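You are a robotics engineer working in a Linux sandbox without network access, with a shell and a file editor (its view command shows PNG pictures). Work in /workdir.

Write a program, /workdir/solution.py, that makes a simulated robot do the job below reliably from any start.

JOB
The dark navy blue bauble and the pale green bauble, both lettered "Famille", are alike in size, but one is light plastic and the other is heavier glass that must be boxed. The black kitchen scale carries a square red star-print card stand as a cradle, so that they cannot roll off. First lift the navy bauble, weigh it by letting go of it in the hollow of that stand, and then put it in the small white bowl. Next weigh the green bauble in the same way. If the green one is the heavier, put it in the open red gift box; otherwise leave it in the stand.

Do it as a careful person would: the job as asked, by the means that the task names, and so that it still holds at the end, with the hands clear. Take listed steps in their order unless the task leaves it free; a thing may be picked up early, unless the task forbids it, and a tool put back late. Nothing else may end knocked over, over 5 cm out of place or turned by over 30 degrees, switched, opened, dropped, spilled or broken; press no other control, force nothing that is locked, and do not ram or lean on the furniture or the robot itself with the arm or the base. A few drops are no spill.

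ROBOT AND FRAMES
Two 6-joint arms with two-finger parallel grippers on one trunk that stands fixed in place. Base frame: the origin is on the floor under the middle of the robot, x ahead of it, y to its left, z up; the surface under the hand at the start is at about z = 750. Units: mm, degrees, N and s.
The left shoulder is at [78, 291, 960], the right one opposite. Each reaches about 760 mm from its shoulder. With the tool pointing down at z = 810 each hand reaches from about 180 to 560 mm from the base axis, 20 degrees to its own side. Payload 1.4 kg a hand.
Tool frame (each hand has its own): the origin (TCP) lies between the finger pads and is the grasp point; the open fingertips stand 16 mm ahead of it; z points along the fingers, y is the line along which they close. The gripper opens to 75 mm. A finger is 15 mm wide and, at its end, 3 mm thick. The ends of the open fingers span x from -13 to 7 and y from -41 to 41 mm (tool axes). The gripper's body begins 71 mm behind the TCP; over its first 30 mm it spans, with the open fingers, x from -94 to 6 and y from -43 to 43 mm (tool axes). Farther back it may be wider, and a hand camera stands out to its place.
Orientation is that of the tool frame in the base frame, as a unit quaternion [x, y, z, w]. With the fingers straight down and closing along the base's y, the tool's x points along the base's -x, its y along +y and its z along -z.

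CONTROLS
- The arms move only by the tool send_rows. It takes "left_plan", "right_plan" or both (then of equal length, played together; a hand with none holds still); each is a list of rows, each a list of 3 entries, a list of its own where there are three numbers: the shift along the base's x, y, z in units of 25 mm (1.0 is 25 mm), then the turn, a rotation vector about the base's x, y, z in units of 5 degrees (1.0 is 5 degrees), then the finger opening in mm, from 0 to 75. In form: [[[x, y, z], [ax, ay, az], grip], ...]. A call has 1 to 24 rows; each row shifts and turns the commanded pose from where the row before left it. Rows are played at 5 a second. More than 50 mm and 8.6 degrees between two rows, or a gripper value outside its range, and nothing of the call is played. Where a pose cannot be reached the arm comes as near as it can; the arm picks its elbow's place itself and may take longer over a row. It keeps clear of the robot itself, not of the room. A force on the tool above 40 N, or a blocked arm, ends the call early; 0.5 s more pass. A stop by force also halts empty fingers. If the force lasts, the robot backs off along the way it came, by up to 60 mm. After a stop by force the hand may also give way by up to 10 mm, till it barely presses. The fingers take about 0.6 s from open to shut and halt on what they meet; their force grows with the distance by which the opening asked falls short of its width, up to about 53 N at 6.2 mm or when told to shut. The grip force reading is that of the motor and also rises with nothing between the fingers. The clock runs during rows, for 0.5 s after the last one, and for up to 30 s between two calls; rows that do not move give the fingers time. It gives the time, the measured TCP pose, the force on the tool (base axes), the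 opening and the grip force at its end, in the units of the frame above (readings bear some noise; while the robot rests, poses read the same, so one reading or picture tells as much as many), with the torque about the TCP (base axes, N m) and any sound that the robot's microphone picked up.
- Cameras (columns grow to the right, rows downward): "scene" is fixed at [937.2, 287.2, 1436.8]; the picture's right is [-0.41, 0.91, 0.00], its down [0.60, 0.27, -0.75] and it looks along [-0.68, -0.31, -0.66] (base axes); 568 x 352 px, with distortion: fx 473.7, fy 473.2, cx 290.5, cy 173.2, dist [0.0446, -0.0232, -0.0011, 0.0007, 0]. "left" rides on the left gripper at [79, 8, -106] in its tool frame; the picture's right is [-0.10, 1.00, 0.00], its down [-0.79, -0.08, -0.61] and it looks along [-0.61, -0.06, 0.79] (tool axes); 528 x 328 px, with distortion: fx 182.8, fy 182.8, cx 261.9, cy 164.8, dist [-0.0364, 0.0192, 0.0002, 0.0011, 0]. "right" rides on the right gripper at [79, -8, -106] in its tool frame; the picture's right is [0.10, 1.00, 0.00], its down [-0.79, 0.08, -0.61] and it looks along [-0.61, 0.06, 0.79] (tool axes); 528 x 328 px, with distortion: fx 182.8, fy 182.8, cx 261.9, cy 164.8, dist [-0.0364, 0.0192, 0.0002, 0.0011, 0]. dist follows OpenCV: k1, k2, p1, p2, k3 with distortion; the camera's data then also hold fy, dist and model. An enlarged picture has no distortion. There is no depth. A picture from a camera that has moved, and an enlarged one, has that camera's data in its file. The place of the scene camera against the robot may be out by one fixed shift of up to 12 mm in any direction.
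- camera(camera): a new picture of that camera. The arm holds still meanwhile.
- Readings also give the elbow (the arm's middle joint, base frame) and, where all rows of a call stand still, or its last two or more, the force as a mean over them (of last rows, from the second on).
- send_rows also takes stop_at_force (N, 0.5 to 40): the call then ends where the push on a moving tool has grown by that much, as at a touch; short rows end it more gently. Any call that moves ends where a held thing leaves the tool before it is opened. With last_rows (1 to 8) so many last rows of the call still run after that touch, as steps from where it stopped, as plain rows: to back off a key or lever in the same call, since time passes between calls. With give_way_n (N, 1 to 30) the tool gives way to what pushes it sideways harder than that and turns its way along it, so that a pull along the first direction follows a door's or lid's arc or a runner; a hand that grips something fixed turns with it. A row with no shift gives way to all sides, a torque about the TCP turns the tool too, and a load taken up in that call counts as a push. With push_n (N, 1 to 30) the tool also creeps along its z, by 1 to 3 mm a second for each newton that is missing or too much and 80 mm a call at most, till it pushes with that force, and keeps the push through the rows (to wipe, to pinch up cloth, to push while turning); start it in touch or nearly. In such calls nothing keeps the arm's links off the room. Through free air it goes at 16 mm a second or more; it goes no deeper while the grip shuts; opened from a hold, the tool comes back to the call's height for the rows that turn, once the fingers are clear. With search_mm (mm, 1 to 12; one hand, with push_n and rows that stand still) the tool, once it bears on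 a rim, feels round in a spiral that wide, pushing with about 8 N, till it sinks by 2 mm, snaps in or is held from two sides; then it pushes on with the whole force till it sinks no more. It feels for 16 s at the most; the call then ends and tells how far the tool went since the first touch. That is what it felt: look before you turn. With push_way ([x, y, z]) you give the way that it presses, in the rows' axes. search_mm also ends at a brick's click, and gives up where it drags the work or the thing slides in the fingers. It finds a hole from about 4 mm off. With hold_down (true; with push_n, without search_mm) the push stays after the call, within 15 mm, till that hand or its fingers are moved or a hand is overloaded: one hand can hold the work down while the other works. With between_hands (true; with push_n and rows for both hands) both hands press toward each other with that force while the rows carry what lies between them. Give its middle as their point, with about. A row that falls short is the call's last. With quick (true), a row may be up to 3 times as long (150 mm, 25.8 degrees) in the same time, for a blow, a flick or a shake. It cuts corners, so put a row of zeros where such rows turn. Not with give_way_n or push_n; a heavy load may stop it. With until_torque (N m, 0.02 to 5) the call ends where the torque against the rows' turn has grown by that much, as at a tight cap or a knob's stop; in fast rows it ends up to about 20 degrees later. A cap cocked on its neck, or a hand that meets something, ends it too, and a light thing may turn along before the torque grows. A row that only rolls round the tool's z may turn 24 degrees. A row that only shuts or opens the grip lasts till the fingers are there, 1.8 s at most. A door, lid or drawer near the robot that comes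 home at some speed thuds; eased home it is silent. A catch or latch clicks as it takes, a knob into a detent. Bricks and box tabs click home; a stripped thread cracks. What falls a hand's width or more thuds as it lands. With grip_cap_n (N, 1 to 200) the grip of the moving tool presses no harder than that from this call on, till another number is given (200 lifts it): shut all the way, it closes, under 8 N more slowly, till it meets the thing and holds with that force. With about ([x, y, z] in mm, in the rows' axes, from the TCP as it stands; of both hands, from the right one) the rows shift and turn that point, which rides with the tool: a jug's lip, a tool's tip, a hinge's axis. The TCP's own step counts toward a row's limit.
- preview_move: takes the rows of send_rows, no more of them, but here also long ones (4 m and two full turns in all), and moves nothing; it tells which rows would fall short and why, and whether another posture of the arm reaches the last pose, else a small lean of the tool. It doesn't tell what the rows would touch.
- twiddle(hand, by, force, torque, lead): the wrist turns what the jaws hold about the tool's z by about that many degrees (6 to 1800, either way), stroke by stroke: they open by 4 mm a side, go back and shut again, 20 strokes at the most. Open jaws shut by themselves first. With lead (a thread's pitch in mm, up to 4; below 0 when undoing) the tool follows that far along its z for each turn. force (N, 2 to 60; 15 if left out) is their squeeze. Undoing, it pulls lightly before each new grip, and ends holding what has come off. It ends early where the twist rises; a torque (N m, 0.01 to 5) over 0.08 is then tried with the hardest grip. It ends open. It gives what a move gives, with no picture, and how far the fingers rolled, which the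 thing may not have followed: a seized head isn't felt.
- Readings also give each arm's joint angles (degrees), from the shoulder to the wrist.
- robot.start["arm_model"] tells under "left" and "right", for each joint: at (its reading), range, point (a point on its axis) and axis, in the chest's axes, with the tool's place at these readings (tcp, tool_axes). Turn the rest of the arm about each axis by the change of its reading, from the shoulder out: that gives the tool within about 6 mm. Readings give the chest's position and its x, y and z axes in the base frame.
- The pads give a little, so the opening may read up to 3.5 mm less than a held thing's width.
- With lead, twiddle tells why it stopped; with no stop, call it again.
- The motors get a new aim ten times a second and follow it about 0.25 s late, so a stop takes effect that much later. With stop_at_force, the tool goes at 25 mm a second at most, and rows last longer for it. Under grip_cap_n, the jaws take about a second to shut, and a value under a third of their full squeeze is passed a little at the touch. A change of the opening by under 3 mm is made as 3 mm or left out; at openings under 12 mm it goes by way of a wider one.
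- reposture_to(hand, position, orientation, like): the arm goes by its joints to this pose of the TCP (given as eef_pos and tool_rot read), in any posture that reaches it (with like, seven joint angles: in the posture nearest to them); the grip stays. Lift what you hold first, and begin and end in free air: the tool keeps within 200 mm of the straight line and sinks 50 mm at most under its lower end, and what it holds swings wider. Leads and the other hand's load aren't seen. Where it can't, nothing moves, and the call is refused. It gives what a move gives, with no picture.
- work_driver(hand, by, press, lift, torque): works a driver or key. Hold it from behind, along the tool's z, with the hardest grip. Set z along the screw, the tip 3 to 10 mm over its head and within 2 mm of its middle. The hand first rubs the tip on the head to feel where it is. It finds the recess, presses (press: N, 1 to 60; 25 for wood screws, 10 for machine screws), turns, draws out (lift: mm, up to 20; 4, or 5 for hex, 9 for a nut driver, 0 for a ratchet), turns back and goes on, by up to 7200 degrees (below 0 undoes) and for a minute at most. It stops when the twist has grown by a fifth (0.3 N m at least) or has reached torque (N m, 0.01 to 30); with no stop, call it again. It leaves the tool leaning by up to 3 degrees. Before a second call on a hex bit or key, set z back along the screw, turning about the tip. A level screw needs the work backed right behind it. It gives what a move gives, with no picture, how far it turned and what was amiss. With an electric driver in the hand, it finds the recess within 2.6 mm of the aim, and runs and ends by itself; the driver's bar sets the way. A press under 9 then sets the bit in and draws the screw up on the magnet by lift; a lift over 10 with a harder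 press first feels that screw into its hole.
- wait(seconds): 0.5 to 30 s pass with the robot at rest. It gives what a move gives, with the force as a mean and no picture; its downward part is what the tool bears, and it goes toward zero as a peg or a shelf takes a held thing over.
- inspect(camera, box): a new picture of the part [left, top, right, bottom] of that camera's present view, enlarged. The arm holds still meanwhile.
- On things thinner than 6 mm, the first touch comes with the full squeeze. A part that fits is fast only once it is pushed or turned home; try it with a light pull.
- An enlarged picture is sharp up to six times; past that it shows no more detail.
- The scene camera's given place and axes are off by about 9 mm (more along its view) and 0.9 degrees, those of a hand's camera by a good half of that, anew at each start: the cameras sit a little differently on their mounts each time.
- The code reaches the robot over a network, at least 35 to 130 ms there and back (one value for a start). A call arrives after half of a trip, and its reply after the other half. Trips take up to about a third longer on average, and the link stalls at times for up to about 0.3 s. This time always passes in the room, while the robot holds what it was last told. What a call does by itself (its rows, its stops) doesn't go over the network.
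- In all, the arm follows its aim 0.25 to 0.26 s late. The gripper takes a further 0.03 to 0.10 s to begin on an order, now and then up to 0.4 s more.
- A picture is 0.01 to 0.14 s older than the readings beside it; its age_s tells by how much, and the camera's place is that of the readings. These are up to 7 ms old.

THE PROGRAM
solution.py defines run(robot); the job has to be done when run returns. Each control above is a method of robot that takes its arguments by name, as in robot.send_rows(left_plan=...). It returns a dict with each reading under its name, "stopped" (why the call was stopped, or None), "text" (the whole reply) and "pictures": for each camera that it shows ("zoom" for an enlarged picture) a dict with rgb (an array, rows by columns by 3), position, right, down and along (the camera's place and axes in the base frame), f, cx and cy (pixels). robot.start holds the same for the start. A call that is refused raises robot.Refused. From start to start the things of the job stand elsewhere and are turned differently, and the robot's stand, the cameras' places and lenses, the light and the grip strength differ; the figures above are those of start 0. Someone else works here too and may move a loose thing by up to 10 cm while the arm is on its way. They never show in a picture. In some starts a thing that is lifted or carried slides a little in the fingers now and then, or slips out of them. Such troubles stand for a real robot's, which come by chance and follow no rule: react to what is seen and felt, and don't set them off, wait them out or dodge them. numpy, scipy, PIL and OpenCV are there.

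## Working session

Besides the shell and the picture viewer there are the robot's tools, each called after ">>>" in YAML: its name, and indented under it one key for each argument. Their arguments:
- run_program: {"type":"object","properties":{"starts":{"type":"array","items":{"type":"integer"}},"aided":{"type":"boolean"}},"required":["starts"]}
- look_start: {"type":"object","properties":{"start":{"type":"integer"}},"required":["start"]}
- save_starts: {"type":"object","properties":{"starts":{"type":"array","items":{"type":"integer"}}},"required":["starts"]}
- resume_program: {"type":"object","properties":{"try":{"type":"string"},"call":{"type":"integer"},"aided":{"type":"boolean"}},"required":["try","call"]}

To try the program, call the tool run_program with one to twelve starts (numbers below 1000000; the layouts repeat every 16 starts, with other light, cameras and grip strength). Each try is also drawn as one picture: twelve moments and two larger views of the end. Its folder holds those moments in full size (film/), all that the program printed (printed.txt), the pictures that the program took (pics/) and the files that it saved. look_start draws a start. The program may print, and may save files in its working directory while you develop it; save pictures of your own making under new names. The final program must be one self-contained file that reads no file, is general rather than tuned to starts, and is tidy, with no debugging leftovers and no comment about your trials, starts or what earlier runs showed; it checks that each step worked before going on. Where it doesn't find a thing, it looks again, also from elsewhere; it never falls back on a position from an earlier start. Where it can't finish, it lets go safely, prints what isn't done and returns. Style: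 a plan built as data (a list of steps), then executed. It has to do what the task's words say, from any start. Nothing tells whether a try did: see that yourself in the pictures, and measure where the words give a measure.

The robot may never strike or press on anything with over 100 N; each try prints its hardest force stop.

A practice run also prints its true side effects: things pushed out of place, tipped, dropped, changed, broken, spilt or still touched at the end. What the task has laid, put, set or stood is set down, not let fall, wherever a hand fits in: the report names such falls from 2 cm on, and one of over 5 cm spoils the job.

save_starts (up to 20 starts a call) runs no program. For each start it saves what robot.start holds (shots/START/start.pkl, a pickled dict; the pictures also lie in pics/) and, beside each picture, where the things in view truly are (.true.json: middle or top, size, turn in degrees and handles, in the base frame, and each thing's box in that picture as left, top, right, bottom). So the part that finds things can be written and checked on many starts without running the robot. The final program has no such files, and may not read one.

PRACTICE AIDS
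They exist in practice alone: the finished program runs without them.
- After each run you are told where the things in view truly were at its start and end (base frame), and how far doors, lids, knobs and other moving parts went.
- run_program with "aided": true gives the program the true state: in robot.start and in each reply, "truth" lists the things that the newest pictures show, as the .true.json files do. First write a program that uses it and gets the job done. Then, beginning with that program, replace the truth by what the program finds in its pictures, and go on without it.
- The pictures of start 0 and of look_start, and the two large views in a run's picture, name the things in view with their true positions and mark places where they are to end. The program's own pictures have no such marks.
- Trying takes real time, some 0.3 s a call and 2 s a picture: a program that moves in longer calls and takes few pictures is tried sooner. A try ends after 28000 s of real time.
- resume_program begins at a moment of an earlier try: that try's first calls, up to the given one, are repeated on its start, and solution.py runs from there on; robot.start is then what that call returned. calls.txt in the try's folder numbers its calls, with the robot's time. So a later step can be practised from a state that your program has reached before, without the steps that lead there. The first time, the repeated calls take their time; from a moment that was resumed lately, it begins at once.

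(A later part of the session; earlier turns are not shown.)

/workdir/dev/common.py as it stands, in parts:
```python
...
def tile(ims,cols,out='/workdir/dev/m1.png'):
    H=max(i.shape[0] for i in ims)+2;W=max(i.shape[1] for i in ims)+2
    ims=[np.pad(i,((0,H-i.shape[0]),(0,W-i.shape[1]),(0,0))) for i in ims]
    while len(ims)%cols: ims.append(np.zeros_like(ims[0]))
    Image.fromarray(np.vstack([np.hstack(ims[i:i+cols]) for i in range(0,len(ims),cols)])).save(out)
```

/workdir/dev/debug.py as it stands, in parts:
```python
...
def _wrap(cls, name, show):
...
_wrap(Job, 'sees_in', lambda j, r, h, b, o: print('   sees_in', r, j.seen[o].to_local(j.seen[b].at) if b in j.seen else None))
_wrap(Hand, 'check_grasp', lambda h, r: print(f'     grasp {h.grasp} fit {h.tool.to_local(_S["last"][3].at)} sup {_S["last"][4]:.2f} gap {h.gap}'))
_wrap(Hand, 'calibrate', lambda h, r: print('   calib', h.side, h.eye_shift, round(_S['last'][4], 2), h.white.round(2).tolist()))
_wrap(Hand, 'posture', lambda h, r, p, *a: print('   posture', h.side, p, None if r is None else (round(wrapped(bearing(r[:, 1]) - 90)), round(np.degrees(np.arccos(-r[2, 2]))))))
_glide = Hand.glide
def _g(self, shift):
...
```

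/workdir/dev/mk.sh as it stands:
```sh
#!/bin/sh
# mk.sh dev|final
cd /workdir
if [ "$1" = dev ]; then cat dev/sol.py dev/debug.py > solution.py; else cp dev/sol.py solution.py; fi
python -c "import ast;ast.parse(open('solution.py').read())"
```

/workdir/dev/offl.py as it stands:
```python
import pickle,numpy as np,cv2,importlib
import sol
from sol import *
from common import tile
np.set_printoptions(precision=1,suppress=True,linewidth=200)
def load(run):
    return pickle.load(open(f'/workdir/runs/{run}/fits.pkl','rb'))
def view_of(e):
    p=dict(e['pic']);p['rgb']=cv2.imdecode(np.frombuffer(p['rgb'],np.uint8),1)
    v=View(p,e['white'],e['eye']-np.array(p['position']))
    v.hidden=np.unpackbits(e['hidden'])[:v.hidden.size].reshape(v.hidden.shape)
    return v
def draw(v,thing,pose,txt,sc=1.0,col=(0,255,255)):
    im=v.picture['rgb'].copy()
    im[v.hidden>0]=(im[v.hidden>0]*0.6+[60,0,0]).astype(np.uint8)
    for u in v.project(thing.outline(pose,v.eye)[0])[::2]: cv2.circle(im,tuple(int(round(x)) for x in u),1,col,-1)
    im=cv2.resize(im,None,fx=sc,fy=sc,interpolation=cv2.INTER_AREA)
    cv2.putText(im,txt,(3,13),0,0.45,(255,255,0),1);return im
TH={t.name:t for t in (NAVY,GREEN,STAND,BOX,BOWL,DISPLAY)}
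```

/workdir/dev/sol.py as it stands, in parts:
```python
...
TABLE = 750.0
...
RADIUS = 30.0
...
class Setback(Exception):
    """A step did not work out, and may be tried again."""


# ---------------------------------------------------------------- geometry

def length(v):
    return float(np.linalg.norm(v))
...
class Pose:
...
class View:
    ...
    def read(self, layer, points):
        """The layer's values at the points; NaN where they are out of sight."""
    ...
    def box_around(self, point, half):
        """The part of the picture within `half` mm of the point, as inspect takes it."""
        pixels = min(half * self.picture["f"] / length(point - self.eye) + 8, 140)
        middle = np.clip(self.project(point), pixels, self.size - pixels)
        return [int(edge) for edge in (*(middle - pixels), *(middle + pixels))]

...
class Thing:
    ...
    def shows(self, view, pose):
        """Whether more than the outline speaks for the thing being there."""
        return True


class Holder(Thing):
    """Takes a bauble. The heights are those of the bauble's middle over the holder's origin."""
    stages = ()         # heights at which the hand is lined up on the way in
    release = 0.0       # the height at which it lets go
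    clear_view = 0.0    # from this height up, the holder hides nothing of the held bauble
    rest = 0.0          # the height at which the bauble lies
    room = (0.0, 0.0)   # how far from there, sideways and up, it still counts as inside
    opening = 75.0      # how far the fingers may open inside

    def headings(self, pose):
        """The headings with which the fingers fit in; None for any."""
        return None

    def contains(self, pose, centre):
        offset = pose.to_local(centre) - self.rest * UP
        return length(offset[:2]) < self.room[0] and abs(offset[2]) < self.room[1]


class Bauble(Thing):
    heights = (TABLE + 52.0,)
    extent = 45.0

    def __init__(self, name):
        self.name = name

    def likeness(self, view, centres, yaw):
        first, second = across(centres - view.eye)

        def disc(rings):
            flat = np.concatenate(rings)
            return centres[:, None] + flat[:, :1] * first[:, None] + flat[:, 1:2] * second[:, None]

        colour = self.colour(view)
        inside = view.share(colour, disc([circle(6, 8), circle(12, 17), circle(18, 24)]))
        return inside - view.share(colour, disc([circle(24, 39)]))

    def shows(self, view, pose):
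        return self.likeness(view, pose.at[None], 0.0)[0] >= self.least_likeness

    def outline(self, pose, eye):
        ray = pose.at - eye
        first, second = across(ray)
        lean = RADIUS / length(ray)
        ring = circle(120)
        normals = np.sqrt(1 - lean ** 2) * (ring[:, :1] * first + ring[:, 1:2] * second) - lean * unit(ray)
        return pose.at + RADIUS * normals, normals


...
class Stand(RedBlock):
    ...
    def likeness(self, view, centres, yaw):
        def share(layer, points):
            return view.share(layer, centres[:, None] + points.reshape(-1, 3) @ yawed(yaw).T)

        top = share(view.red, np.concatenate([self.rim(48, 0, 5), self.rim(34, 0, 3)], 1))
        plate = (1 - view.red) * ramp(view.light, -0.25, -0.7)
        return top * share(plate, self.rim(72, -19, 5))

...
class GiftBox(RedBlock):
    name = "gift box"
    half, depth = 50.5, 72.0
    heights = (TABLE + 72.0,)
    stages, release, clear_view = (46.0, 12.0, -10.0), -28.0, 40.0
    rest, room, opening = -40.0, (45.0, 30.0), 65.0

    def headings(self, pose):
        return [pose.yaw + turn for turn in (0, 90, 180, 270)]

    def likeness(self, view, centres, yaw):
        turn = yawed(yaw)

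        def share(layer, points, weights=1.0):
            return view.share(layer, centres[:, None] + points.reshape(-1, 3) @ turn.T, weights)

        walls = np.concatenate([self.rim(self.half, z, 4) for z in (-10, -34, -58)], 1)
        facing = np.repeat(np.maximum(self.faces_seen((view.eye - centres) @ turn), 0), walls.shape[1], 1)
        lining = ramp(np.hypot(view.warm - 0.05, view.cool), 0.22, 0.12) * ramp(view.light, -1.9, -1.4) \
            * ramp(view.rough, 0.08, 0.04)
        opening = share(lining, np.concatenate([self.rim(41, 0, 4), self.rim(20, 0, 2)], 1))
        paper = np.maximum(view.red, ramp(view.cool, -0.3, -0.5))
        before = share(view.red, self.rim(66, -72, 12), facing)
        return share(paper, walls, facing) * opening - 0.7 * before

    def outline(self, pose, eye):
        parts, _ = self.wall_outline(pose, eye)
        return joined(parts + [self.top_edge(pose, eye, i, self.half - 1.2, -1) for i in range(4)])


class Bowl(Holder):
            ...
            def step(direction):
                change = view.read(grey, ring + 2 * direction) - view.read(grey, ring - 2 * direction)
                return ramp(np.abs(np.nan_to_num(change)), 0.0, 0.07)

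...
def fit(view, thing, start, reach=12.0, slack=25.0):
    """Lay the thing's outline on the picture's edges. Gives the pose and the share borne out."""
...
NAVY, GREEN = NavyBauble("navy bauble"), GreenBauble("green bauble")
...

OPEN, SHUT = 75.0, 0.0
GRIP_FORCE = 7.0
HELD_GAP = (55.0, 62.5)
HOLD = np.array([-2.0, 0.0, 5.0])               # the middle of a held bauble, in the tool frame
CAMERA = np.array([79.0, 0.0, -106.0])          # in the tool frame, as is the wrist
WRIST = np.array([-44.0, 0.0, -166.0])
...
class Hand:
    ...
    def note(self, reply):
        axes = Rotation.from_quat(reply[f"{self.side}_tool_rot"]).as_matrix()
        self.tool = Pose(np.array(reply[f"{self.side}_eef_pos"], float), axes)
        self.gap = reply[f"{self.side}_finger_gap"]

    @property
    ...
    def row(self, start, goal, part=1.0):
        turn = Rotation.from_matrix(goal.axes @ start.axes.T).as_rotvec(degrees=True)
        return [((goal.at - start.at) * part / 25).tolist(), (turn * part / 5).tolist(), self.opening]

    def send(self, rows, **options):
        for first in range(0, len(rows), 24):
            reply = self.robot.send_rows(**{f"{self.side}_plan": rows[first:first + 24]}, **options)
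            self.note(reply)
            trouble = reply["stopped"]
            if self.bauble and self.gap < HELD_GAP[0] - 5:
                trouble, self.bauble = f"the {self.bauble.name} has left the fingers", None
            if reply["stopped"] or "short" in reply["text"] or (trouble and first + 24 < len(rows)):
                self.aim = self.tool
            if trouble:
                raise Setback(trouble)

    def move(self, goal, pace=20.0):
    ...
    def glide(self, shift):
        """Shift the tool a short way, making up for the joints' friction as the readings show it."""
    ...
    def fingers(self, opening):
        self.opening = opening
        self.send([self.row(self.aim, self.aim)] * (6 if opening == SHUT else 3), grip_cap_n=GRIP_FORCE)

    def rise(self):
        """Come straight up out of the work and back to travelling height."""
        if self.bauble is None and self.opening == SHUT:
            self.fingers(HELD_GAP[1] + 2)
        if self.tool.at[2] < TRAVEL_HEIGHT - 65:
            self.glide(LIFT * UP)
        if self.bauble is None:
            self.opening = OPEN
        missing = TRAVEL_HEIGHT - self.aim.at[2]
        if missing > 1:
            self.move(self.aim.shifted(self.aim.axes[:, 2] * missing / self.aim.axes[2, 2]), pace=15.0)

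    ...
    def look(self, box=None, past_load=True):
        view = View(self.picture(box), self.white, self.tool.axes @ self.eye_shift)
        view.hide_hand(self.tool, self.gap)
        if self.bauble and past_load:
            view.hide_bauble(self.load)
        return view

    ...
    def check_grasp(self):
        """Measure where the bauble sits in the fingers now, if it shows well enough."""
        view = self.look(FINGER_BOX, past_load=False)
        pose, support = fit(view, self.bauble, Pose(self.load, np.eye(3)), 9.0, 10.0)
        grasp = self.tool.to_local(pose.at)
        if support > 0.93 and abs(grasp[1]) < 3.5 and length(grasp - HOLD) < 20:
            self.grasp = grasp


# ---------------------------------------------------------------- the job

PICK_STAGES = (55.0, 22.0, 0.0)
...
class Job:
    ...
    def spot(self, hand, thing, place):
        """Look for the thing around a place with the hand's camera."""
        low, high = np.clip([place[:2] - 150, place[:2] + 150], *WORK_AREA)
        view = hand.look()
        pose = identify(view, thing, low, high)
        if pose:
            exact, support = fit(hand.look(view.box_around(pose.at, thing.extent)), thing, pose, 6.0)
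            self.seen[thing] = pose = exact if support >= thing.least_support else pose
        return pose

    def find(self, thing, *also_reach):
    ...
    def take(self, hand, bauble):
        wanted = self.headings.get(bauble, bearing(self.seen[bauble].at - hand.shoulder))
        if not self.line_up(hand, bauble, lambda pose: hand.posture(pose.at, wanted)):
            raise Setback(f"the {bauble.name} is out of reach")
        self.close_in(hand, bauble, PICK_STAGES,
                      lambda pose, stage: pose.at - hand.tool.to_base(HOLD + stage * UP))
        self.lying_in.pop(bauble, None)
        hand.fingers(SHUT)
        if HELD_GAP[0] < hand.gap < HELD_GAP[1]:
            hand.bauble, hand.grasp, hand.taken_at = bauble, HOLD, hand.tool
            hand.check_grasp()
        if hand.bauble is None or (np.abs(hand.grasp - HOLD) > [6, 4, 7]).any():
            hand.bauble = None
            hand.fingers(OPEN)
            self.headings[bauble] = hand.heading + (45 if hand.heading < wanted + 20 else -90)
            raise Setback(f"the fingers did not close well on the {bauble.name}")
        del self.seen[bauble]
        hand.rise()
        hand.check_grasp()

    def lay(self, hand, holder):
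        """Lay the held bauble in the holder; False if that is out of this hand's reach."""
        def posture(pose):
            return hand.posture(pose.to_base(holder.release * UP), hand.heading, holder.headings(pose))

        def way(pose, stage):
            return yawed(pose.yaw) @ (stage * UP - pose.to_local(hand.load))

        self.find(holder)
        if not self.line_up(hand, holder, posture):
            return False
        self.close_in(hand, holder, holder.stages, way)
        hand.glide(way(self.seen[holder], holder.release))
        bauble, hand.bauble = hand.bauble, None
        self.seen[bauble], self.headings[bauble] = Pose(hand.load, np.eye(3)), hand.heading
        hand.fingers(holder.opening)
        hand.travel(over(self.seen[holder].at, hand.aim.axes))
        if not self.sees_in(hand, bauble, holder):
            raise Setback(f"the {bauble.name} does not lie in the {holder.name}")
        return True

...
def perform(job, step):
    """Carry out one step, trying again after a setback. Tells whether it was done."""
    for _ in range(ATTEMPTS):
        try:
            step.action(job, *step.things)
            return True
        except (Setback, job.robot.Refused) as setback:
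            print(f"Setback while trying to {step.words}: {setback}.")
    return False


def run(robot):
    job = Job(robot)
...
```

```bash
cd /workdir && cat > solution.py <<'E'
def run(robot):
    Z = [0, 0, 0]
    sign = [1]
    def go(g, n=2, quick=False, **k):
        rows = []
        for i in range(n):
            sign[0] *= -1 if quick else 1
            rows.append([[0, 0, 0.06 * sign[0] if quick else 0], Z, g])
        return robot.send_rows(right_plan=rows, **k)
    for start in (66, 65.3, 64.6, 64, 75):
        print('from', start, end=': ')
        for n in ((1, 1, 1, 2, 2, 2, 3, 3, 4, 4) if start < 70 else (1, 1, 2, 2, 3, 3, 4, 4, 5, 5, 6, 6)):
            go(71 if start < 70 else 66, grip_cap_n=200); a = go(start); r = go(0, n, True, grip_cap_n=7)
            print(f"{a['right_finger_gap']} {r['time_s'] - a['time_s']:.1f}s {r['right_finger_gap']}/{r['right_finger_force']:.0f} |", end=' ')
        print()
E
```

```text
(no output)
```

>>> resume_program:
  try: "012_start3"
  call: 29

```text
start 3: the program ran to its end; ended at 224 s after 156 calls; force stops 0; side effects: fur bauble is still touched; picture: runs/021_start3/film.png
truly, at the start (base frame, mm): bauble middle [441.0, -47.0, 814.0], turned -27.0 degrees; red star-print card stand top [281.0, 81.0, 785.0], turned -93.0 degrees; bead bowl top [310.0, 233.0, 754.0], turned 5.0 degrees; bauble middle [542.0, -45.0, 801.0], turned -32.0 degrees; gift box top [245.0, -85.0, 754.0], turned -67.0 degrees; gift box middle [245.0, -85.0, 786.0], turned -67.0 degrees; bauble cap middle [464.0, 101.0, 795.0], turned -25.0 degrees; weighing bowl middle [310.0, 233.0, 774.0], turned 5.0 degrees; christmas disc price card middle [277.0, -234.0, 787.0], turned -72.0 degrees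; star-print card stand middle [281.0, 81.0, 781.0], turned -90.0 degrees; bauble middle [449.0, 70.0, 786.0], turned -25.0 degrees; bauble cap middle [457.0, -15.0, 823.0], turned -27.0 degrees; kitchen scale middle [263.0, 80.0, 761.0], turned -90.0 degrees; bauble middle [470.0, -153.0, 787.0], turned -32.0 degrees; bauble cap middle [473.0, -193.0, 797.0], turned -33.0 degrees; bauble cap middle [488.0, -123.0, 794.0], turned -32.0 degrees
truly, at the end (base frame, mm): bauble middle [441.0, -47.0, 814.0], turned -27.0 degrees; red star-print card stand top [281.0, 81.0, 785.0], turned -93.0 degrees; bead bowl top [310.0, 233.0, 754.0], turned 5.0 degrees; bauble middle [542.0, -45.0, 801.0], turned -32.0 degrees; gift box top [245.0, -85.0, 754.0], turned -67.0 degrees; bauble cap middle [457.0, -15.0, 823.0], turned -27.0 degrees; bauble cap middle [488.0, -123.0, 794.0], turned -32.0 degrees; bauble middle [470.0, -153.0, 787.0], turned -32.0 degrees; bauble middle [449.0, 70.0, 786.0], turned -25.0 degrees; bauble cap middle [560.0, -15.0, 810.0], turned -32.0 degrees; bauble middle [564.0, -127.0, 788.0], turned -52.0 degrees; bauble cap middle [473.0, -193.0, 797.0], turned -33.0 degrees; bauble cap middle [464.0, 101.0, 795.0], turned -25.0 degrees; bauble middle [557.0, 43.0, 788.0], turned -51.0 degrees; bauble middle [518.0, -197.0, 787.0], turned -87.0 degrees; bauble cap middle [585.0, 34.0, 809.0], turned -51.0 degrees
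from 66: 66.1 1.3s 58.9/11 | 65.8 1.3s 58.9/7 | 66.1 0.9s 58.6/13 | 65.8 1.1s 58.6/10 | 65.8 1.0s 58.6/11 | 65.8 1.0s 58.6/11 | 65.5 1.7s 58.6/7 | 65.5 1.8s 58.6/7 | 65.5 1.9s 58.6/7 | 65.5 1.9s 58.6/7 | 
from 65.3: 65.5 1.3s 58.6/7 | 65.5 0.8s 58.6/14 | 65.5 1.3s 58.6/7 | 65.5 1.0s 58.3/10 | 65.5 1.1s 58.3/23 | 65.5 1.2s 58.3/23 | 65.5 1.2s 58.3/11 | 65.5 1.2s 58.3/11 | 65.5 1.9s 58.6/7 | 65.5 1.9s 58.6/7 | 
from 64.6: 64.4 1.3s 58.6/7 | 64.4 0.8s 58.6/6 | 64.4 1.3s 58.6/6 | 64.4 1.0s 58.6/6 | 64.4 1.0s 58.6/6 | 64.4 1.0s 58.6/6 | 64.4 1.9s 58.6/7 | 64.4 1.7s 58.6/7 | 64.4 1.5s 58.6/6 | 64.4 1.4s 58.6/6 | 
from 64: 63.5 0.8s 58.6/6 | 63.5 1.3s 58.6/6 | 63.5 0.8s 58.6/6 | 63.5 1.0s 58.3/10 | 64.4 1.1s 58.3/23 | 64.4 1.0s 58.6/6 | 63.5 1.2s 58.3/11 | 64.4 1.8s 58.6/7 | 64.4 1.5s 58.6/6 | 63.5 1.5s 58.3/11 | 
from 75: 75.1 1.3s 58.9/8 | 75.1 0.8s 65.2/0 | 75.1 1.0s 62.9/0 | 75.1 1.0s 62.1/0 | 75.1 1.2s 60.0/0 | 75.1 1.2s 60.0/0 | 74.5 1.4s 58.6/10 | 75.1 1.4s 58.6/8 | 75.1 1.6s 58.6/8 | 74.5 1.7s 58.3/14 | 75.1 1.8s 58.6/9 | 75.1 1.8s 58.3/8 |
```

```bash
cd /workdir && cat > solution.py <<'E'
def run(robot):
    Z = [0, 0, 0]
    sign = [1]
    class Broke(Exception): pass
    def go(g, n=2, quick=False, **k):
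        rows = []
        for i in range(n):
            sign[0] *= -1 if quick else 1
            rows.append([[0, 0, 0.06 * sign[0] if quick else 0], Z, g])
        r = robot.send_rows(right_plan=rows, **k)
        if 'crash' in r['text']: print('BROKE at', g, k); raise Broke
        return r
    try:
        for cap0 in (200, 7):
          for start in (64.4, 62.4, 61.4):
            print('cap0', cap0, 'from', start, end=': ')
            for t in range(9):
                go(70, grip_cap_n=cap0); a = go(start); r = go(59.4, 3, grip_cap_n=7)
                s = f"{a['right_finger_gap']}>{r['right_finger_gap']}/{r['right_finger_force']:.1f}"
                if r['right_finger_force'] > 2:
                    r = go(0, 1 + t % 3, True); s += f">{r['right_finger_force']:.0f}"
                print(s, end=' | ')
            print()
    except Broke: pass
E
```

```text
(no output)
```

>>> resume_program:
  try: "012_start3"
  call: 153

```text
start 3: the program ran to its end; ended at 173 s after 4 calls; force stops 0; side effects: fur bauble/cap on the floor; fur bauble broken; fur bauble/cap was pushed out of place; fur bauble was dragged, not carried; picture: runs/022_start3/film.png
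truly, at the start (base frame, mm): bauble middle [441.0, -47.0, 814.0], turned -27.0 degrees; red star-print card stand top [281.0, 81.0, 785.0], turned -93.0 degrees; bead bowl top [310.0, 233.0, 754.0], turned 5.0 degrees; bauble middle [542.0, -45.0, 801.0], turned -32.0 degrees; gift box top [245.0, -85.0, 754.0], turned -67.0 degrees; gift box middle [245.0, -85.0, 786.0], turned -67.0 degrees; bauble cap middle [464.0, 101.0, 795.0], turned -25.0 degrees; weighing bowl middle [310.0, 233.0, 774.0], turned 5.0 degrees; christmas disc price card middle [277.0, -234.0, 787.0], turned -72.0 degrees; star-print card stand middle [281.0, 81.0, 781.0], turned -90.0 degrees; bauble middle [449.0, 70.0, 786.0], turned -25.0 degrees; bauble cap middle [457.0, -15.0, 823.0], turned -27.0 degrees; kitchen scale middle [263.0, 80.0, 761.0], turned -90.0 degrees; bauble middle [470.0, -153.0, 787.0], turned -32.0 degrees; bauble cap middle [473.0, -193.0, 797.0], turned -33.0 degrees; bauble cap middle [488.0, -123.0, 794.0], turned -32.0 degrees
truly, at the end (base frame, mm): bauble middle [308.0, 237.0, 785.0], turned 1.0 degrees; red star-print card stand top [280.0, 82.0, 785.0], turned -93.0 degrees; bauble middle [6948.0, -16999.0, -59999.0], turned -32.0 degrees; gift box top [245.0, -85.0, 754.0], turned -67.0 degrees; bauble middle [564.0, -127.0, 788.0], turned -52.0 degrees; bauble cap middle [585.0, 34.0, 809.0], turned -51.0 degrees; bauble middle [557.0, 43.0, 788.0], turned -51.0 degrees; bauble cap middle [488.0, -123.0, 794.0], turned -32.0 degrees; bauble cap middle [579.0, -145.0, 816.0], turned -52.0 degrees; bauble middle [470.0, -153.0, 787.0], turned -32.0 degrees; bauble middle [677.0, -80.0, 789.0], turned -59.0 degrees; bauble middle [682.0, -20.0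, 787.0], turned -56.0 degrees; bauble cap middle [648.0, 49.0, 824.0], turned -29.0 degrees; bauble middle [657.0, 41.0, 789.0], turned -29.0 degrees; bauble middle [449.0, 70.0, 786.0], turned -25.0 degrees; bauble middle [518.0, -197.0, 787.0], turned -87.0 degrees
cap0 200 from 64.4: BROKE at 0 {}
```

```bash
cd /workdir && cat > solution.py <<'E'
def run(robot):
    Z = [0, 0, 0]
    class Broke(Exception): pass
    def go(g, n=2, **k):
        r = robot.send_rows(right_plan=[[Z, Z, g]] * n, **k)
        if 'crash' in r['text']: print('BROKE at', g, k); raise Broke
        return r
    try:
        for asked in (59.6, 59.2):
         for cap0 in (200, 10):
          for start in (64.4, 61.4):
            print('asked', asked, 'cap0', cap0, 'from', start, end=': ')
            for t in range(8):
                go(70, grip_cap_n=cap0); a = go(start); r = go(asked, 3, grip_cap_n=10)
                print(f"{a['right_finger_gap']}>{r['right_finger_gap']}/{r['right_finger_force']:.0f}", end=' ')
            print()
    except Broke: pass
E
```

```text
(no output)
```

>>> resume_program:
  try: "012_start3"
  call: 153

```text
start 3: the program ran to its end; ended at 414 s after 192 calls; force stops 0; side effects: none; picture: runs/023_start3/film.png
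truly, at the start (base frame, mm): bauble middle [441.0, -47.0, 814.0], turned -27.0 degrees; red star-print card stand top [281.0, 81.0, 785.0], turned -93.0 degrees; bead bowl top [310.0, 233.0, 754.0], turned 5.0 degrees; bauble middle [542.0, -45.0, 801.0], turned -32.0 degrees; gift box top [245.0, -85.0, 754.0], turned -67.0 degrees; gift box middle [245.0, -85.0, 786.0], turned -67.0 degrees; bauble cap middle [464.0, 101.0, 795.0], turned -25.0 degrees; weighing bowl middle [310.0, 233.0, 774.0], turned 5.0 degrees; christmas disc price card middle [277.0, -234.0, 787.0], turned -72.0 degrees; star-print card stand middle [281.0, 81.0, 781.0], turned -90.0 degrees; bauble middle [449.0, 70.0, 786.0], turned -25.0 degrees; bauble cap middle [457.0, -15.0, 823.0], turned -27.0 degrees; kitchen scale middle [263.0, 80.0, 761.0], turned -90.0 degrees; bauble middle [470.0, -153.0, 787.0], turned -32.0 degrees; bauble cap middle [473.0, -193.0, 797.0], turned -33.0 degrees; bauble cap middle [488.0, -123.0, 794.0], turned -32.0 degrees
truly, at the end (base frame, mm): bauble middle [308.0, 237.0, 785.0], turned 1.0 degrees; red star-print card stand top [280.0, 82.0, 785.0], turned -93.0 degrees; bauble middle [542.0, -45.0, 801.0], turned -31.0 degrees; gift box top [245.0, -85.0, 754.0], turned -67.0 degrees; bauble cap middle [560.0, -15.0, 810.0], turned -31.0 degrees; bauble middle [564.0, -127.0, 788.0], turned -52.0 degrees; bauble cap middle [585.0, 34.0, 809.0], turned -51.0 degrees; bauble middle [557.0, 43.0, 788.0], turned -51.0 degrees; bauble cap middle [488.0, -123.0, 794.0], turned -32.0 degrees; bauble cap middle [579.0, -145.0, 816.0], turned -52.0 degrees; bauble middle [470.0, -153.0, 787.0], turned -32.0 degrees; bauble middle [677.0, -80.0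, 789.0], turned -58.0 degrees; bauble middle [682.0, -20.0, 787.0], turned -56.0 degrees; bauble cap middle [648.0, 49.0, 824.0], turned -29.0 degrees; bauble middle [657.0, 41.0, 789.0], turned -29.0 degrees; bauble middle [449.0, 70.0, 786.0], turned -25.0 degrees
asked 59.6 cap0 200 from 64.4: 63.8>60.0/0 64.1>60.0/0 64.1>60.0/0 64.1>60.9/0 64.1>60.0/0 64.1>60.0/1 64.1>60.0/0 64.1>60.0/0 
asked 59.6 cap0 200 from 61.4: 60.9>60.9/0 60.9>60.9/0 60.9>60.9/0 60.9>60.9/0 60.9>60.9/0 60.9>60.9/0 60.9>60.9/0 60.9>60.9/0 
asked 59.6 cap0 10 from 64.4: 64.1>61.2/0 64.1>60.0/0 64.1>60.0/0 64.1>60.9/0 64.1>60.0/0 64.1>60.9/0 66.1>59.4/3 63.5>59.7/1 
asked 59.6 cap0 10 from 61.4: 60.6>60.6/0 60.6>60.6/0 60.6>60.6/0 60.6>60.6/0 60.6>60.6/0 60.6>60.6/0 60.6>60.6/0 60.6>60.6/0 
asked 59.2 cap0 200 from 64.4: 64.7>59.4/4 64.4>60.3/0 64.4>60.3/0 64.4>60.3/0 64.4>60.3/0 64.4>59.2/5 64.4>60.3/0 64.4>59.2/6 
asked 59.2 cap0 200 from 61.4: 61.2>59.2/6 61.2>59.2/6 61.2>59.2/6 61.2>59.2/6 61.2>59.2/6 61.2>59.2/6 61.2>59.2/6 61.2>59.2/6 
asked 59.2 cap0 10 from 64.4: 63.2>59.7/3 65.5>58.9/13 64.1>59.2/8 64.1>60.3/0 64.1>60.0/0 66.1>59.7/2 65.5>59.4/5 63.5>58.9/13 
asked 59.2 cap0 10 from 61.4: 62.9>59.4/3 62.6>58.9/13 60.9>60.9/0 62.9>59.4/4 61.5>59.2/5 61.2>59.2/5 61.2>59.2/6 60.3>60.3/0
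```

```bash
cd /workdir/dev && python - <<'E'
from offl import *
import collections
ims=[]
for run,calls in (('012_start3',(202,222)),('012_start7',(472,499)),('012_start14',(361,)),('012_start10',(365,))):
    L=load(run)
    for c in calls:
        e=[e for e in L if e['call']==c and 'green' in e['thing']][-1]
        v=view_of(e); th=GREEN
        ims.append(draw(v,th,Pose(*e['pose']),f"{run[4:]} {c} sup {e['sup']:.2f} like {th.likeness(v,e['pose'][0][None],0)[0]:.2f}",0.62))
tile(ims,3)
# true sightings
for run,last in (('009_start0',999),('012_start3',154),('012_start7',359),('012_start14',339),('012_start10',311)):
    S=collections.defaultdict(list)
    for e in load(run):
        if e['call']<=last and e['thing'] in TH and e['reach'] in (6,9) and e['slack']==25:
            th=TH[e['thing']]
            S[e['thing']].append((e['sup'], th.likeness(view_of(e),e['pose'][0][None],0)[0] if 'bauble' in e['thing'] else 1))
    print(run,{k[:5]:np.round(np.min(v,0),2).tolist() for k,v in S.items()})
E
```

```text
009_start0 {'navy ': [0.98, 0.63], 'red c': [1.0, 1.0], 'white': [0.99, 1.0], 'green': [0.99, 0.7], 'gift ': [0.64, 1.0]}
012_start3 {'navy ': [1.0, 0.65], 'red c': [1.0, 1.0], 'white': [1.0, 1.0], 'green': [0.99, 0.82]}
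012_start7 {'navy ': [0.99, 0.67], 'red c': [0.99, 1.0], 'white': [0.99, 1.0], 'green': [0.97, 0.71]}
012_start14 {'navy ': [0.94, 0.65], 'red c': [1.0, 1.0], 'white': [1.0, 1.0], 'green': [0.91, 0.75], 'gift ': [0.99, 1.0]}
012_start10 {'navy ': [0.98, 0.65], 'red c': [1.0, 1.0], 'white': [1.0, 1.0], 'green': [1.0, 0.77], 'gift ': [0.96, 1.0]}
```

View /workdir/dev/m1.png

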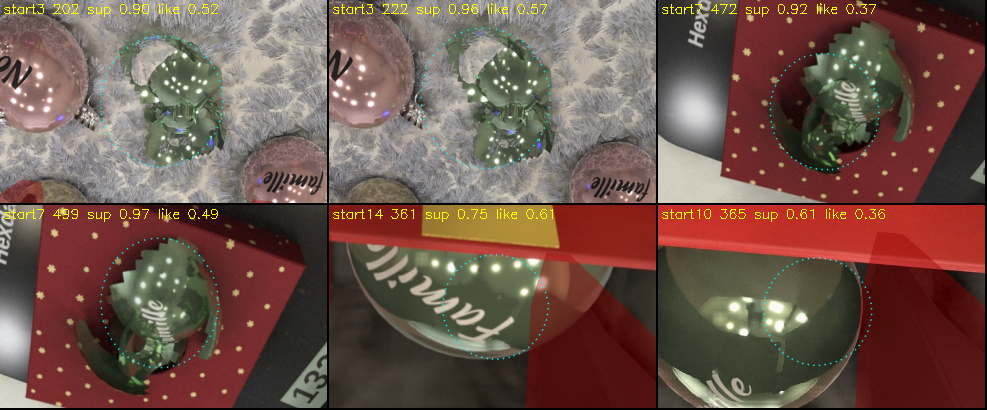

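```bash
cd /workdir/dev && python - <<'E'
s=open('sol.py').read()
def rep(a,b,n=1):
    global s
    assert s.count(a)==n,(a,s.count(a)); s=s.replace(a,b)
rep('''    """A step did not work out, and may be tried again."""
''','''    """A step did not work out, and may be tried again."""


class Mishap(Exception):
    """Something has happened that trying again cannot mend."""
''')
rep('''    opening = 75.0      # how far the fingers may open inside
''','''    opening = 75.0      # how far the fingers may open inside
    deepest = -np.inf   # how low the TCP may go before the fingers, which thicken upward, jam
''')
rep('''    stages, release, clear_view = (46.0, 12.0, -10.0), -28.0, 40.0
    rest, room, opening = -40.0, (45.0, 30.0), 65.0
''','''    stages, release, clear_view = (46.0, 12.0, -10.0), -26.0, 40.0
    rest, room, opening, deepest = -38.0, (45.0, 30.0), 62.5, -20.0
''')
rep('''    heights = (TABLE + 52.0,)
    extent = 45.0
''','''    heights = (TABLE + 52.0,)
    least_support = 0.8
    extent = 45.0
''')
rep('''        return self.likeness(view, pose.at[None], 0.0)[0] >= self.least_likeness
''','''        lying = TABLE + RADIUS - 20 < pose.at[2] < TABLE + RADIUS + 65
        return lying and self.likeness(view, pose.at[None], 0.0)[0] >= self.least_likeness
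''')
rep('''OPEN, SHUT = 75.0, 0.0
GRIP_FORCE = 7.0
HELD_GAP = (55.0, 62.5)
HOLD = np.array([-2.0, 0.0, 5.0])               # the middle of a held bauble, in the tool frame
''','''OPEN, LOOSE, SNUG = 75.0, 66.0, 59.2            # openings: wide, just clear of a bauble, holding it
TOUCH, FIRM, GRIP_CAP = 1.5, 4.0, 10.0          # grip forces in N; much more would crack the glass
HOLD = np.array([-4.0, 0.0, 7.5])               # the middle of a held bauble, in the tool frame
''')
rep('''        self.gap = reply[f"{self.side}_finger_gap"]
''','''        self.gap, self.squeeze = reply[f"{self.side}_finger_gap"], reply[f"{self.side}_finger_force"]
''')
rep('''            trouble = reply["stopped"]
            if self.bauble and self.gap < HELD_GAP[0] - 5:
                trouble, self.bauble = f"the {self.bauble.name} has left the fingers", None
            if reply["stopped"] or "short" in reply["text"] or (trouble and first + 24 < len(rows)):
                self.aim = self.tool
            if trouble:
                raise Setback(trouble)
''','''            if reply["stopped"] or "short" in reply["text"]:
                self.aim = self.tool
            if "crash" in reply["text"]:
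                self.bauble = None
                raise Mishap("something was heard to break")
            if reply["stopped"]:
                break
        if self.bauble and self.squeeze < TOUCH:
            self.check_grasp()
        if reply["stopped"]:
            raise Setback(reply["stopped"])
''')
rep('''        self.send([self.row(self.aim, self.aim)] * (6 if opening == SHUT else 3), grip_cap_n=GRIP_FORCE)
''','''        self.send([self.row(self.aim, self.aim)] * 3, grip_cap_n=GRIP_CAP)

    def grip(self):
        """Close on the bauble between the fingers; tells whether they hold it.

        The fingers move in steps of 3 mm, and a whole step against the glass would crack it. So they
        are never told to shut: one step from just clear of the bauble has to land on it, and where
        it lands too lightly they open and come again.
        """
        for attempt in range(10):
            snug = SNUG - 0.05 * attempt
            self.fingers(snug + 8.2 + 0.5 * (attempt % 3 - 1))
            self.fingers(snug + 2.2)
            if self.squeeze > FIRM:
                return False
            self.fingers(snug)
            if self.squeeze > FIRM:
                return True
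        return False
''')
rep('''        if self.bauble is None and self.opening == SHUT:
            self.fingers(HELD_GAP[1] + 2)
''','''        if self.bauble is None and self.opening <= SNUG:
            self.fingers(LOOSE)
''')
rep('''        """Measure where the bauble sits in the fingers now, if it shows well enough."""''','''        """Measure where the bauble sits in the fingers now; it is gone if neither seen nor felt."""''')
rep('''            self.grasp = grasp
''','''            self.grasp = grasp
        elif self.squeeze < TOUCH:
            lost, self.bauble = self.bauble, None
            raise Setback(f"the {lost.name} has left the fingers")
''')
rep('''        hand.fingers(SHUT)
        if HELD_GAP[0] < hand.gap < HELD_GAP[1]:
''','''        if hand.grip():
''')
rep("> [6, 4, 7]).any()","> [6.5, 4, 5.5]).any()")
rep('''        hand.glide(way(self.seen[holder], holder.release))
''','''        hand.glide(way(self.seen[holder], max(holder.release, holder.deepest + (hand.load - hand.tool.at)[2])))
''')
rep('''            exact, support = fit(hand.look(view.box_around(pose.at, thing.extent)), thing, pose, 6.0)
            self.seen[thing] = pose = exact if support >= thing.least_support else pose
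        return pose
''','''            view = hand.look(view.box_around(pose.at, thing.extent))
            pose, support = fit(view, thing, pose, 6.0)
            if support >= thing.least_support and thing.shows(view, pose):
                self.seen[thing] = pose
                return pose
        return None
''')
rep('''            print(f"Setback while trying to {step.words}: {setback}.")
''','''            print(f"Setback while trying to {step.words}: {setback}.")
        except Mishap as mishap:
            print(f"Giving up while trying to {step.words}: {mishap}.")
            break
''')
open('sol.py','w').write(s)
d=open('debug.py').read()
d=d.replace("gap {h.gap}'))","gap {h.gap} ff {h.squeeze}'))")
d=d.replace("_glide = Hand.glide","""_wrap(Hand, 'fingers', lambda h, r, o: print(f'       fingers {o:.1f} -> {h.gap}/{h.squeeze}', end='\\n' if h.squeeze > 4 or o > 68.5 or o in (62.5, 67.0) else ''))
_glide = Hand.glide""")
open('debug.py','w').write(d)
E
cd /workdir; dev/mk.sh dev
cat > dev/brief.sh <<'E'
#!/bin/sh
# brief.sh runprefix : the lines that matter
for d in /workdir/runs/$1*; do echo "== $(basename $d)"; grep -E "!!|Setback|Giving|Not done|shows|sees_in False|failed|none near|Traceback|Error" $d/printed.txt | cut -c1-200 | head -${2:-14}; done
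E
chmod +x dev/brief.sh
cat >> dev/debug.py <<'E'
        print(' ' * 4000)
E
dev/mk.sh dev
```

```text
(no output)
```

>>> run_program:
  starts: [14,3,7,10]
  aided: true

```text
start 14: the program ran to its end; ended at 602 s after 452 calls; force stops 0; side effects: none; picture: runs/024_start14/film.png
truly, at the start (base frame, mm): bauble middle [541.0, 3.0, 814.0], turned -27.0 degrees; red star-print card stand top [381.0, 131.0, 785.0], turned -93.0 degrees; bead bowl top [344.0, 315.0, 754.0], turned -136.0 degrees; bauble middle [642.0, 5.0, 801.0], turned -32.0 degrees; gift box top [332.0, -63.0, 754.0], turned 79.0 degrees; bauble cap middle [443.0, -529.0, 830.0], turned -56.0 degrees; bauble middle [429.0, -522.0, 797.0], turned -56.0 degrees; star-print card stand middle [381.0, 131.0, 781.0], turned -90.0 degrees; kitchen scale middle [363.0, 130.0, 761.0], turned -90.0 degrees; eighteen euro price card middle [335.0, -498.0, 753.0], turned -86.0 degrees; speckled card stand middle [439.0, -510.0, 761.0], turned -89.0 degrees; acrylic disc middle [400.0, -406.0, 751.0], turned -70.0 degrees; kitchen scale tare button middle [277.0, 76.0, 774.0], slid to -0.0 (shut 0.0, open 2.0); weighing bowl middle [344.0, 315.0, 774.0], turned -136.0 degrees; bauble cap middle [549.0, -481.0, 831.0], turned -60.0 degrees; bauble cap middle [442.0, -645.0, 831.0], turned -64.0 degrees
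truly, at the end (base frame, mm): bauble middle [342.0, 317.0, 783.0], turned -25.0 degrees; red star-print card stand top [378.0, 136.0, 784.0], turned -93.0 degrees; bead bowl top [345.0, 319.0, 754.0], turned -138.0 degrees; bauble middle [642.0, 5.0, 801.0], turned -32.0 degrees; weighing bowl middle [345.0, 319.0, 774.0], turned -138.0 degrees; wooden peg middle [263.0, -363.0, 746.0], turned -90.0 degrees; acrylic disc middle [367.0, -303.0, 751.0], turned -60.0 degrees; christmas disc price card middle [377.0, -184.0, 787.0], turned -72.0 degrees; acrylic disc middle [400.0, -406.0, 751.0], turned -70.0 degrees; eighteen euro price card middle [335.0, -498.0, 753.0], turned -86.0 degrees; star-print card stand middle [378.0, 136.0, 781.0], turned -90.0 degrees; bauble cap middle [443.0, -529.0, 830.0], turned -56.0 degrees; acrylic disc middle [469.0, -341.0, 751.0], turned -62.0 degrees; acrylic disc middle [444.0, -237.0, 751.0], turned -52.0 degrees; bauble middle [429.0, -522.0, 797.0], turned -56.0 degrees; kitchen scale middle [363.0, 130.0, 761.0], turned -90.0 degrees
truly, parts that move: kitchen scale tare button slides from 0 (shut) to 2 (open) mm: -0 at the start, -0 to -0 on the way, -0 at the end

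start 3: the program ran to its end; ended at 312 s after 296 calls; force stops 0; side effects: none; picture: runs/024_start3/film.png
truly, at the start (base frame, mm): bauble middle [441.0, -47.0, 814.0], turned -27.0 degrees; red star-print card stand top [281.0, 81.0, 785.0], turned -93.0 degrees; bead bowl top [310.0, 233.0, 754.0], turned 5.0 degrees; bauble middle [542.0, -45.0, 801.0], turned -32.0 degrees; gift box top [245.0, -85.0, 754.0], turned -67.0 degrees; gift box middle [245.0, -85.0, 786.0], turned -67.0 degrees; bauble cap middle [464.0, 101.0, 795.0], turned -25.0 degrees; weighing bowl middle [310.0, 233.0, 774.0], turned 5.0 degrees; christmas disc price card middle [277.0, -234.0, 787.0], turned -72.0 degrees; star-print card stand middle [281.0, 81.0, 781.0], turned -90.0 degrees; bauble middle [449.0, 70.0, 786.0], turned -25.0 degrees; bauble cap middle [457.0, -15.0, 823.0], turned -27.0 degrees; kitchen scale middle [263.0, 80.0, 761.0], turned -90.0 degrees; bauble middle [470.0, -153.0, 787.0], turned -32.0 degrees; bauble cap middle [473.0, -193.0, 797.0], turned -33.0 degrees; bauble cap middle [488.0, -123.0, 794.0], turned -32.0 degrees
truly, at the end (base frame, mm): bauble middle [306.0, 234.0, 785.0], turned 2.0 degrees; red star-print card stand top [280.0, 81.0, 785.0], turned -93.0 degrees; bead bowl top [309.0, 233.0, 754.0], turned 5.0 degrees; bauble middle [235.0, -74.0, 782.0], turned 45.0 degrees; gift box top [244.0, -86.0, 754.0], turned -67.0 degrees; bauble cap middle [303.0, 269.0, 794.0], turned 2.0 degrees; christmas disc price card middle [277.0, -234.0, 787.0], turned -72.0 degrees; acrylic disc middle [267.0, -353.0, 751.0], turned -60.0 degrees; weighing bowl middle [309.0, 233.0, 774.0], turned 5.0 degrees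; acrylic disc middle [344.0, -287.0, 751.0], turned -52.0 degrees; acrylic disc middle [369.0, -391.0, 751.0], turned -62.0 degrees; bauble middle [454.0, -303.0, 789.0], turned -36.0 degrees; acrylic disc middle [300.0, -456.0, 751.0], turned -70.0 degrees; wooden peg middle [163.0, -413.0, 746.0], turned -90.0 degrees; bauble cap middle [476.0, -273.0, 795.0], turned -36.0 degrees; bauble middle [453.0, -223.0, 790.0], turned -33.0 degrees
truly, parts that move: kitchen scale tare button slides from 0 (shut) to 2 (open) mm: -0 at the start, -0 to -0 on the way, -0 at the end

start 7: the program ran to its end; ended at 329 s after 324 calls; force stops 0; side effects: none; picture: runs/024_start7/film.png
truly, at the start (base frame, mm): bauble middle [491.0, -96.0, 814.0], turned -27.0 degrees; red star-print card stand top [331.0, 31.0, 785.0], turned -93.0 degrees; bead bowl top [306.0, 210.0, 754.0], turned 101.0 degrees; bauble middle [592.0, -95.0, 801.0], turned -32.0 degrees; gift box top [312.0, -161.0, 754.0], turned 88.0 degrees; gift box middle [312.0, -161.0, 786.0], turned 88.0 degrees; christmas disc price card middle [327.0, -284.0, 787.0], turned -72.0 degrees; star-print card stand middle [331.0, 31.0, 781.0], turned -90.0 degrees; weighing bowl middle [306.0, 210.0, 774.0], turned 101.0 degrees; kitchen scale middle [313.0, 30.0, 761.0], turned -90.0 degrees; bauble middle [503.0, -273.0, 790.0], turned -33.0 degrees; bauble middle [520.0, -203.0, 787.0], turned -32.0 degrees; bauble cap middle [523.0, -243.0, 797.0], turned -33.0 degrees; bauble cap middle [507.0, -65.0, 823.0], turned -27.0 degrees; bauble cap middle [538.0, -173.0, 794.0], turned -32.0 degrees; acrylic disc middle [394.0, -337.0, 751.0], turned -52.0 degrees
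truly, at the end (base frame, mm): bauble middle [302.0, 211.0, 784.0], turned -31.0 degrees; red star-print card stand top [329.0, 39.0, 784.0], turned -92.0 degrees; bead bowl top [307.0, 212.0, 754.0], turned 101.0 degrees; bauble middle [318.0, -162.0, 782.0], turned -68.0 degrees; gift box top [312.0, -162.0, 754.0], turned 88.0 degrees; christmas disc price card middle [327.0, -284.0, 787.0], turned -72.0 degrees; bauble cap middle [321.0, 242.0, 778.0], turned -31.0 degrees; weighing bowl middle [307.0, 212.0, 774.0], turned 101.0 degrees; acrylic disc middle [317.0, -403.0, 751.0], turned -60.0 degrees; acrylic disc middle [394.0, -337.0, 751.0], turned -52.0 degrees; gift box middle [312.0, -162.0, 786.0], turned 88.0 degrees; wooden peg middle [213.0, -463.0, 746.0], turned -90.0 degrees; bauble cap middle [341.0, -143.0, 760.0], turned -68.0 degrees; acrylic disc middle [419.0, -441.0, 751.0], turned -62.0 degrees; bauble middle [504.0, -353.0, 789.0], turned -36.0 degrees; bauble middle [503.0, -273.0, 790.0], turned -33.0 degrees
truly, parts that move: kitchen scale tare button slides from 0 (shut) to 2 (open) mm: -0 at the start, -0 to -0 on the way, -0 at the end

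start 10: the program ran to its end; ended at 280 s after 281 calls; force stops 0; side effects: none; picture: runs/024_start10/film.png
truly, at the start (base frame, mm): bauble middle [491.0, -46.0, 814.0], turned -27.0 degrees; red star-print card stand top [331.0, 81.0, 785.0], turned -93.0 degrees; bead bowl top [365.0, 238.0, 754.0], turned -8.0 degrees; bauble middle [592.0, -45.0, 801.0], turned -32.0 degrees; star-print card stand middle [331.0, 81.0, 781.0], turned -90.0 degrees; weighing bowl middle [365.0, 238.0, 774.0], turned -8.0 degrees; kitchen scale middle [313.0, 80.0, 761.0], turned -90.0 degrees; bauble cap middle [514.0, 101.0, 795.0], turned -25.0 degrees; bauble middle [499.0, 70.0, 786.0], turned -25.0 degrees; bauble cap middle [393.0, -579.0, 830.0], turned -56.0 degrees; kitchen scale tare button middle [227.0, 26.0, 774.0], slid to -0.0 (shut 0.0, open 2.0); bauble middle [379.0, -572.0, 797.0], turned -56.0 degrees; acrylic disc middle [350.0, -456.0, 751.0], turned -70.0 degrees; wooden peg middle [213.0, -413.0, 746.0], turned -90.0 degrees; eighteen euro price card middle [285.0, -548.0, 753.0], turned -86.0 degrees; bauble cap middle [507.0, -15.0, 823.0], turned -27.0 degrees
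truly, at the end (base frame, mm): bauble middle [365.0, 239.0, 785.0], turned -26.0 degrees; red star-print card stand top [327.0, 85.0, 784.0], turned -94.0 degrees; bead bowl top [365.0, 238.0, 754.0], turned -8.0 degrees; bauble middle [328.0, -83.0, 782.0], turned -49.0 degrees; gift box top [318.0, -87.0, 754.0], turned 26.0 degrees; bauble cap middle [381.0, 271.0, 794.0], turned -26.0 degrees; christmas disc price card middle [327.0, -234.0, 787.0], turned -72.0 degrees; acrylic disc middle [317.0, -353.0, 751.0], turned -60.0 degrees; weighing bowl middle [365.0, 238.0, 774.0], turned -8.0 degrees; wooden peg middle [213.0, -413.0, 746.0], turned -90.0 degrees; acrylic disc middle [394.0, -287.0, 751.0], turned -52.0 degrees; acrylic disc middle [350.0, -456.0, 751.0], turned -70.0 degrees; acrylic disc middle [419.0, -391.0, 751.0], turned -62.0 degrees; bauble middle [504.0, -303.0, 789.0], turned -36.0 degrees; bauble cap middle [526.0, -273.0, 795.0], turned -36.0 degrees; bauble cap middle [393.0, -579.0, 830.0], turned -56.0 degrees
truly, parts that move: kitchen scale tare button slides from 0 (shut) to 2 (open) mm: -0 at the start, -0 to -0 on the way, -0 at the end
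```

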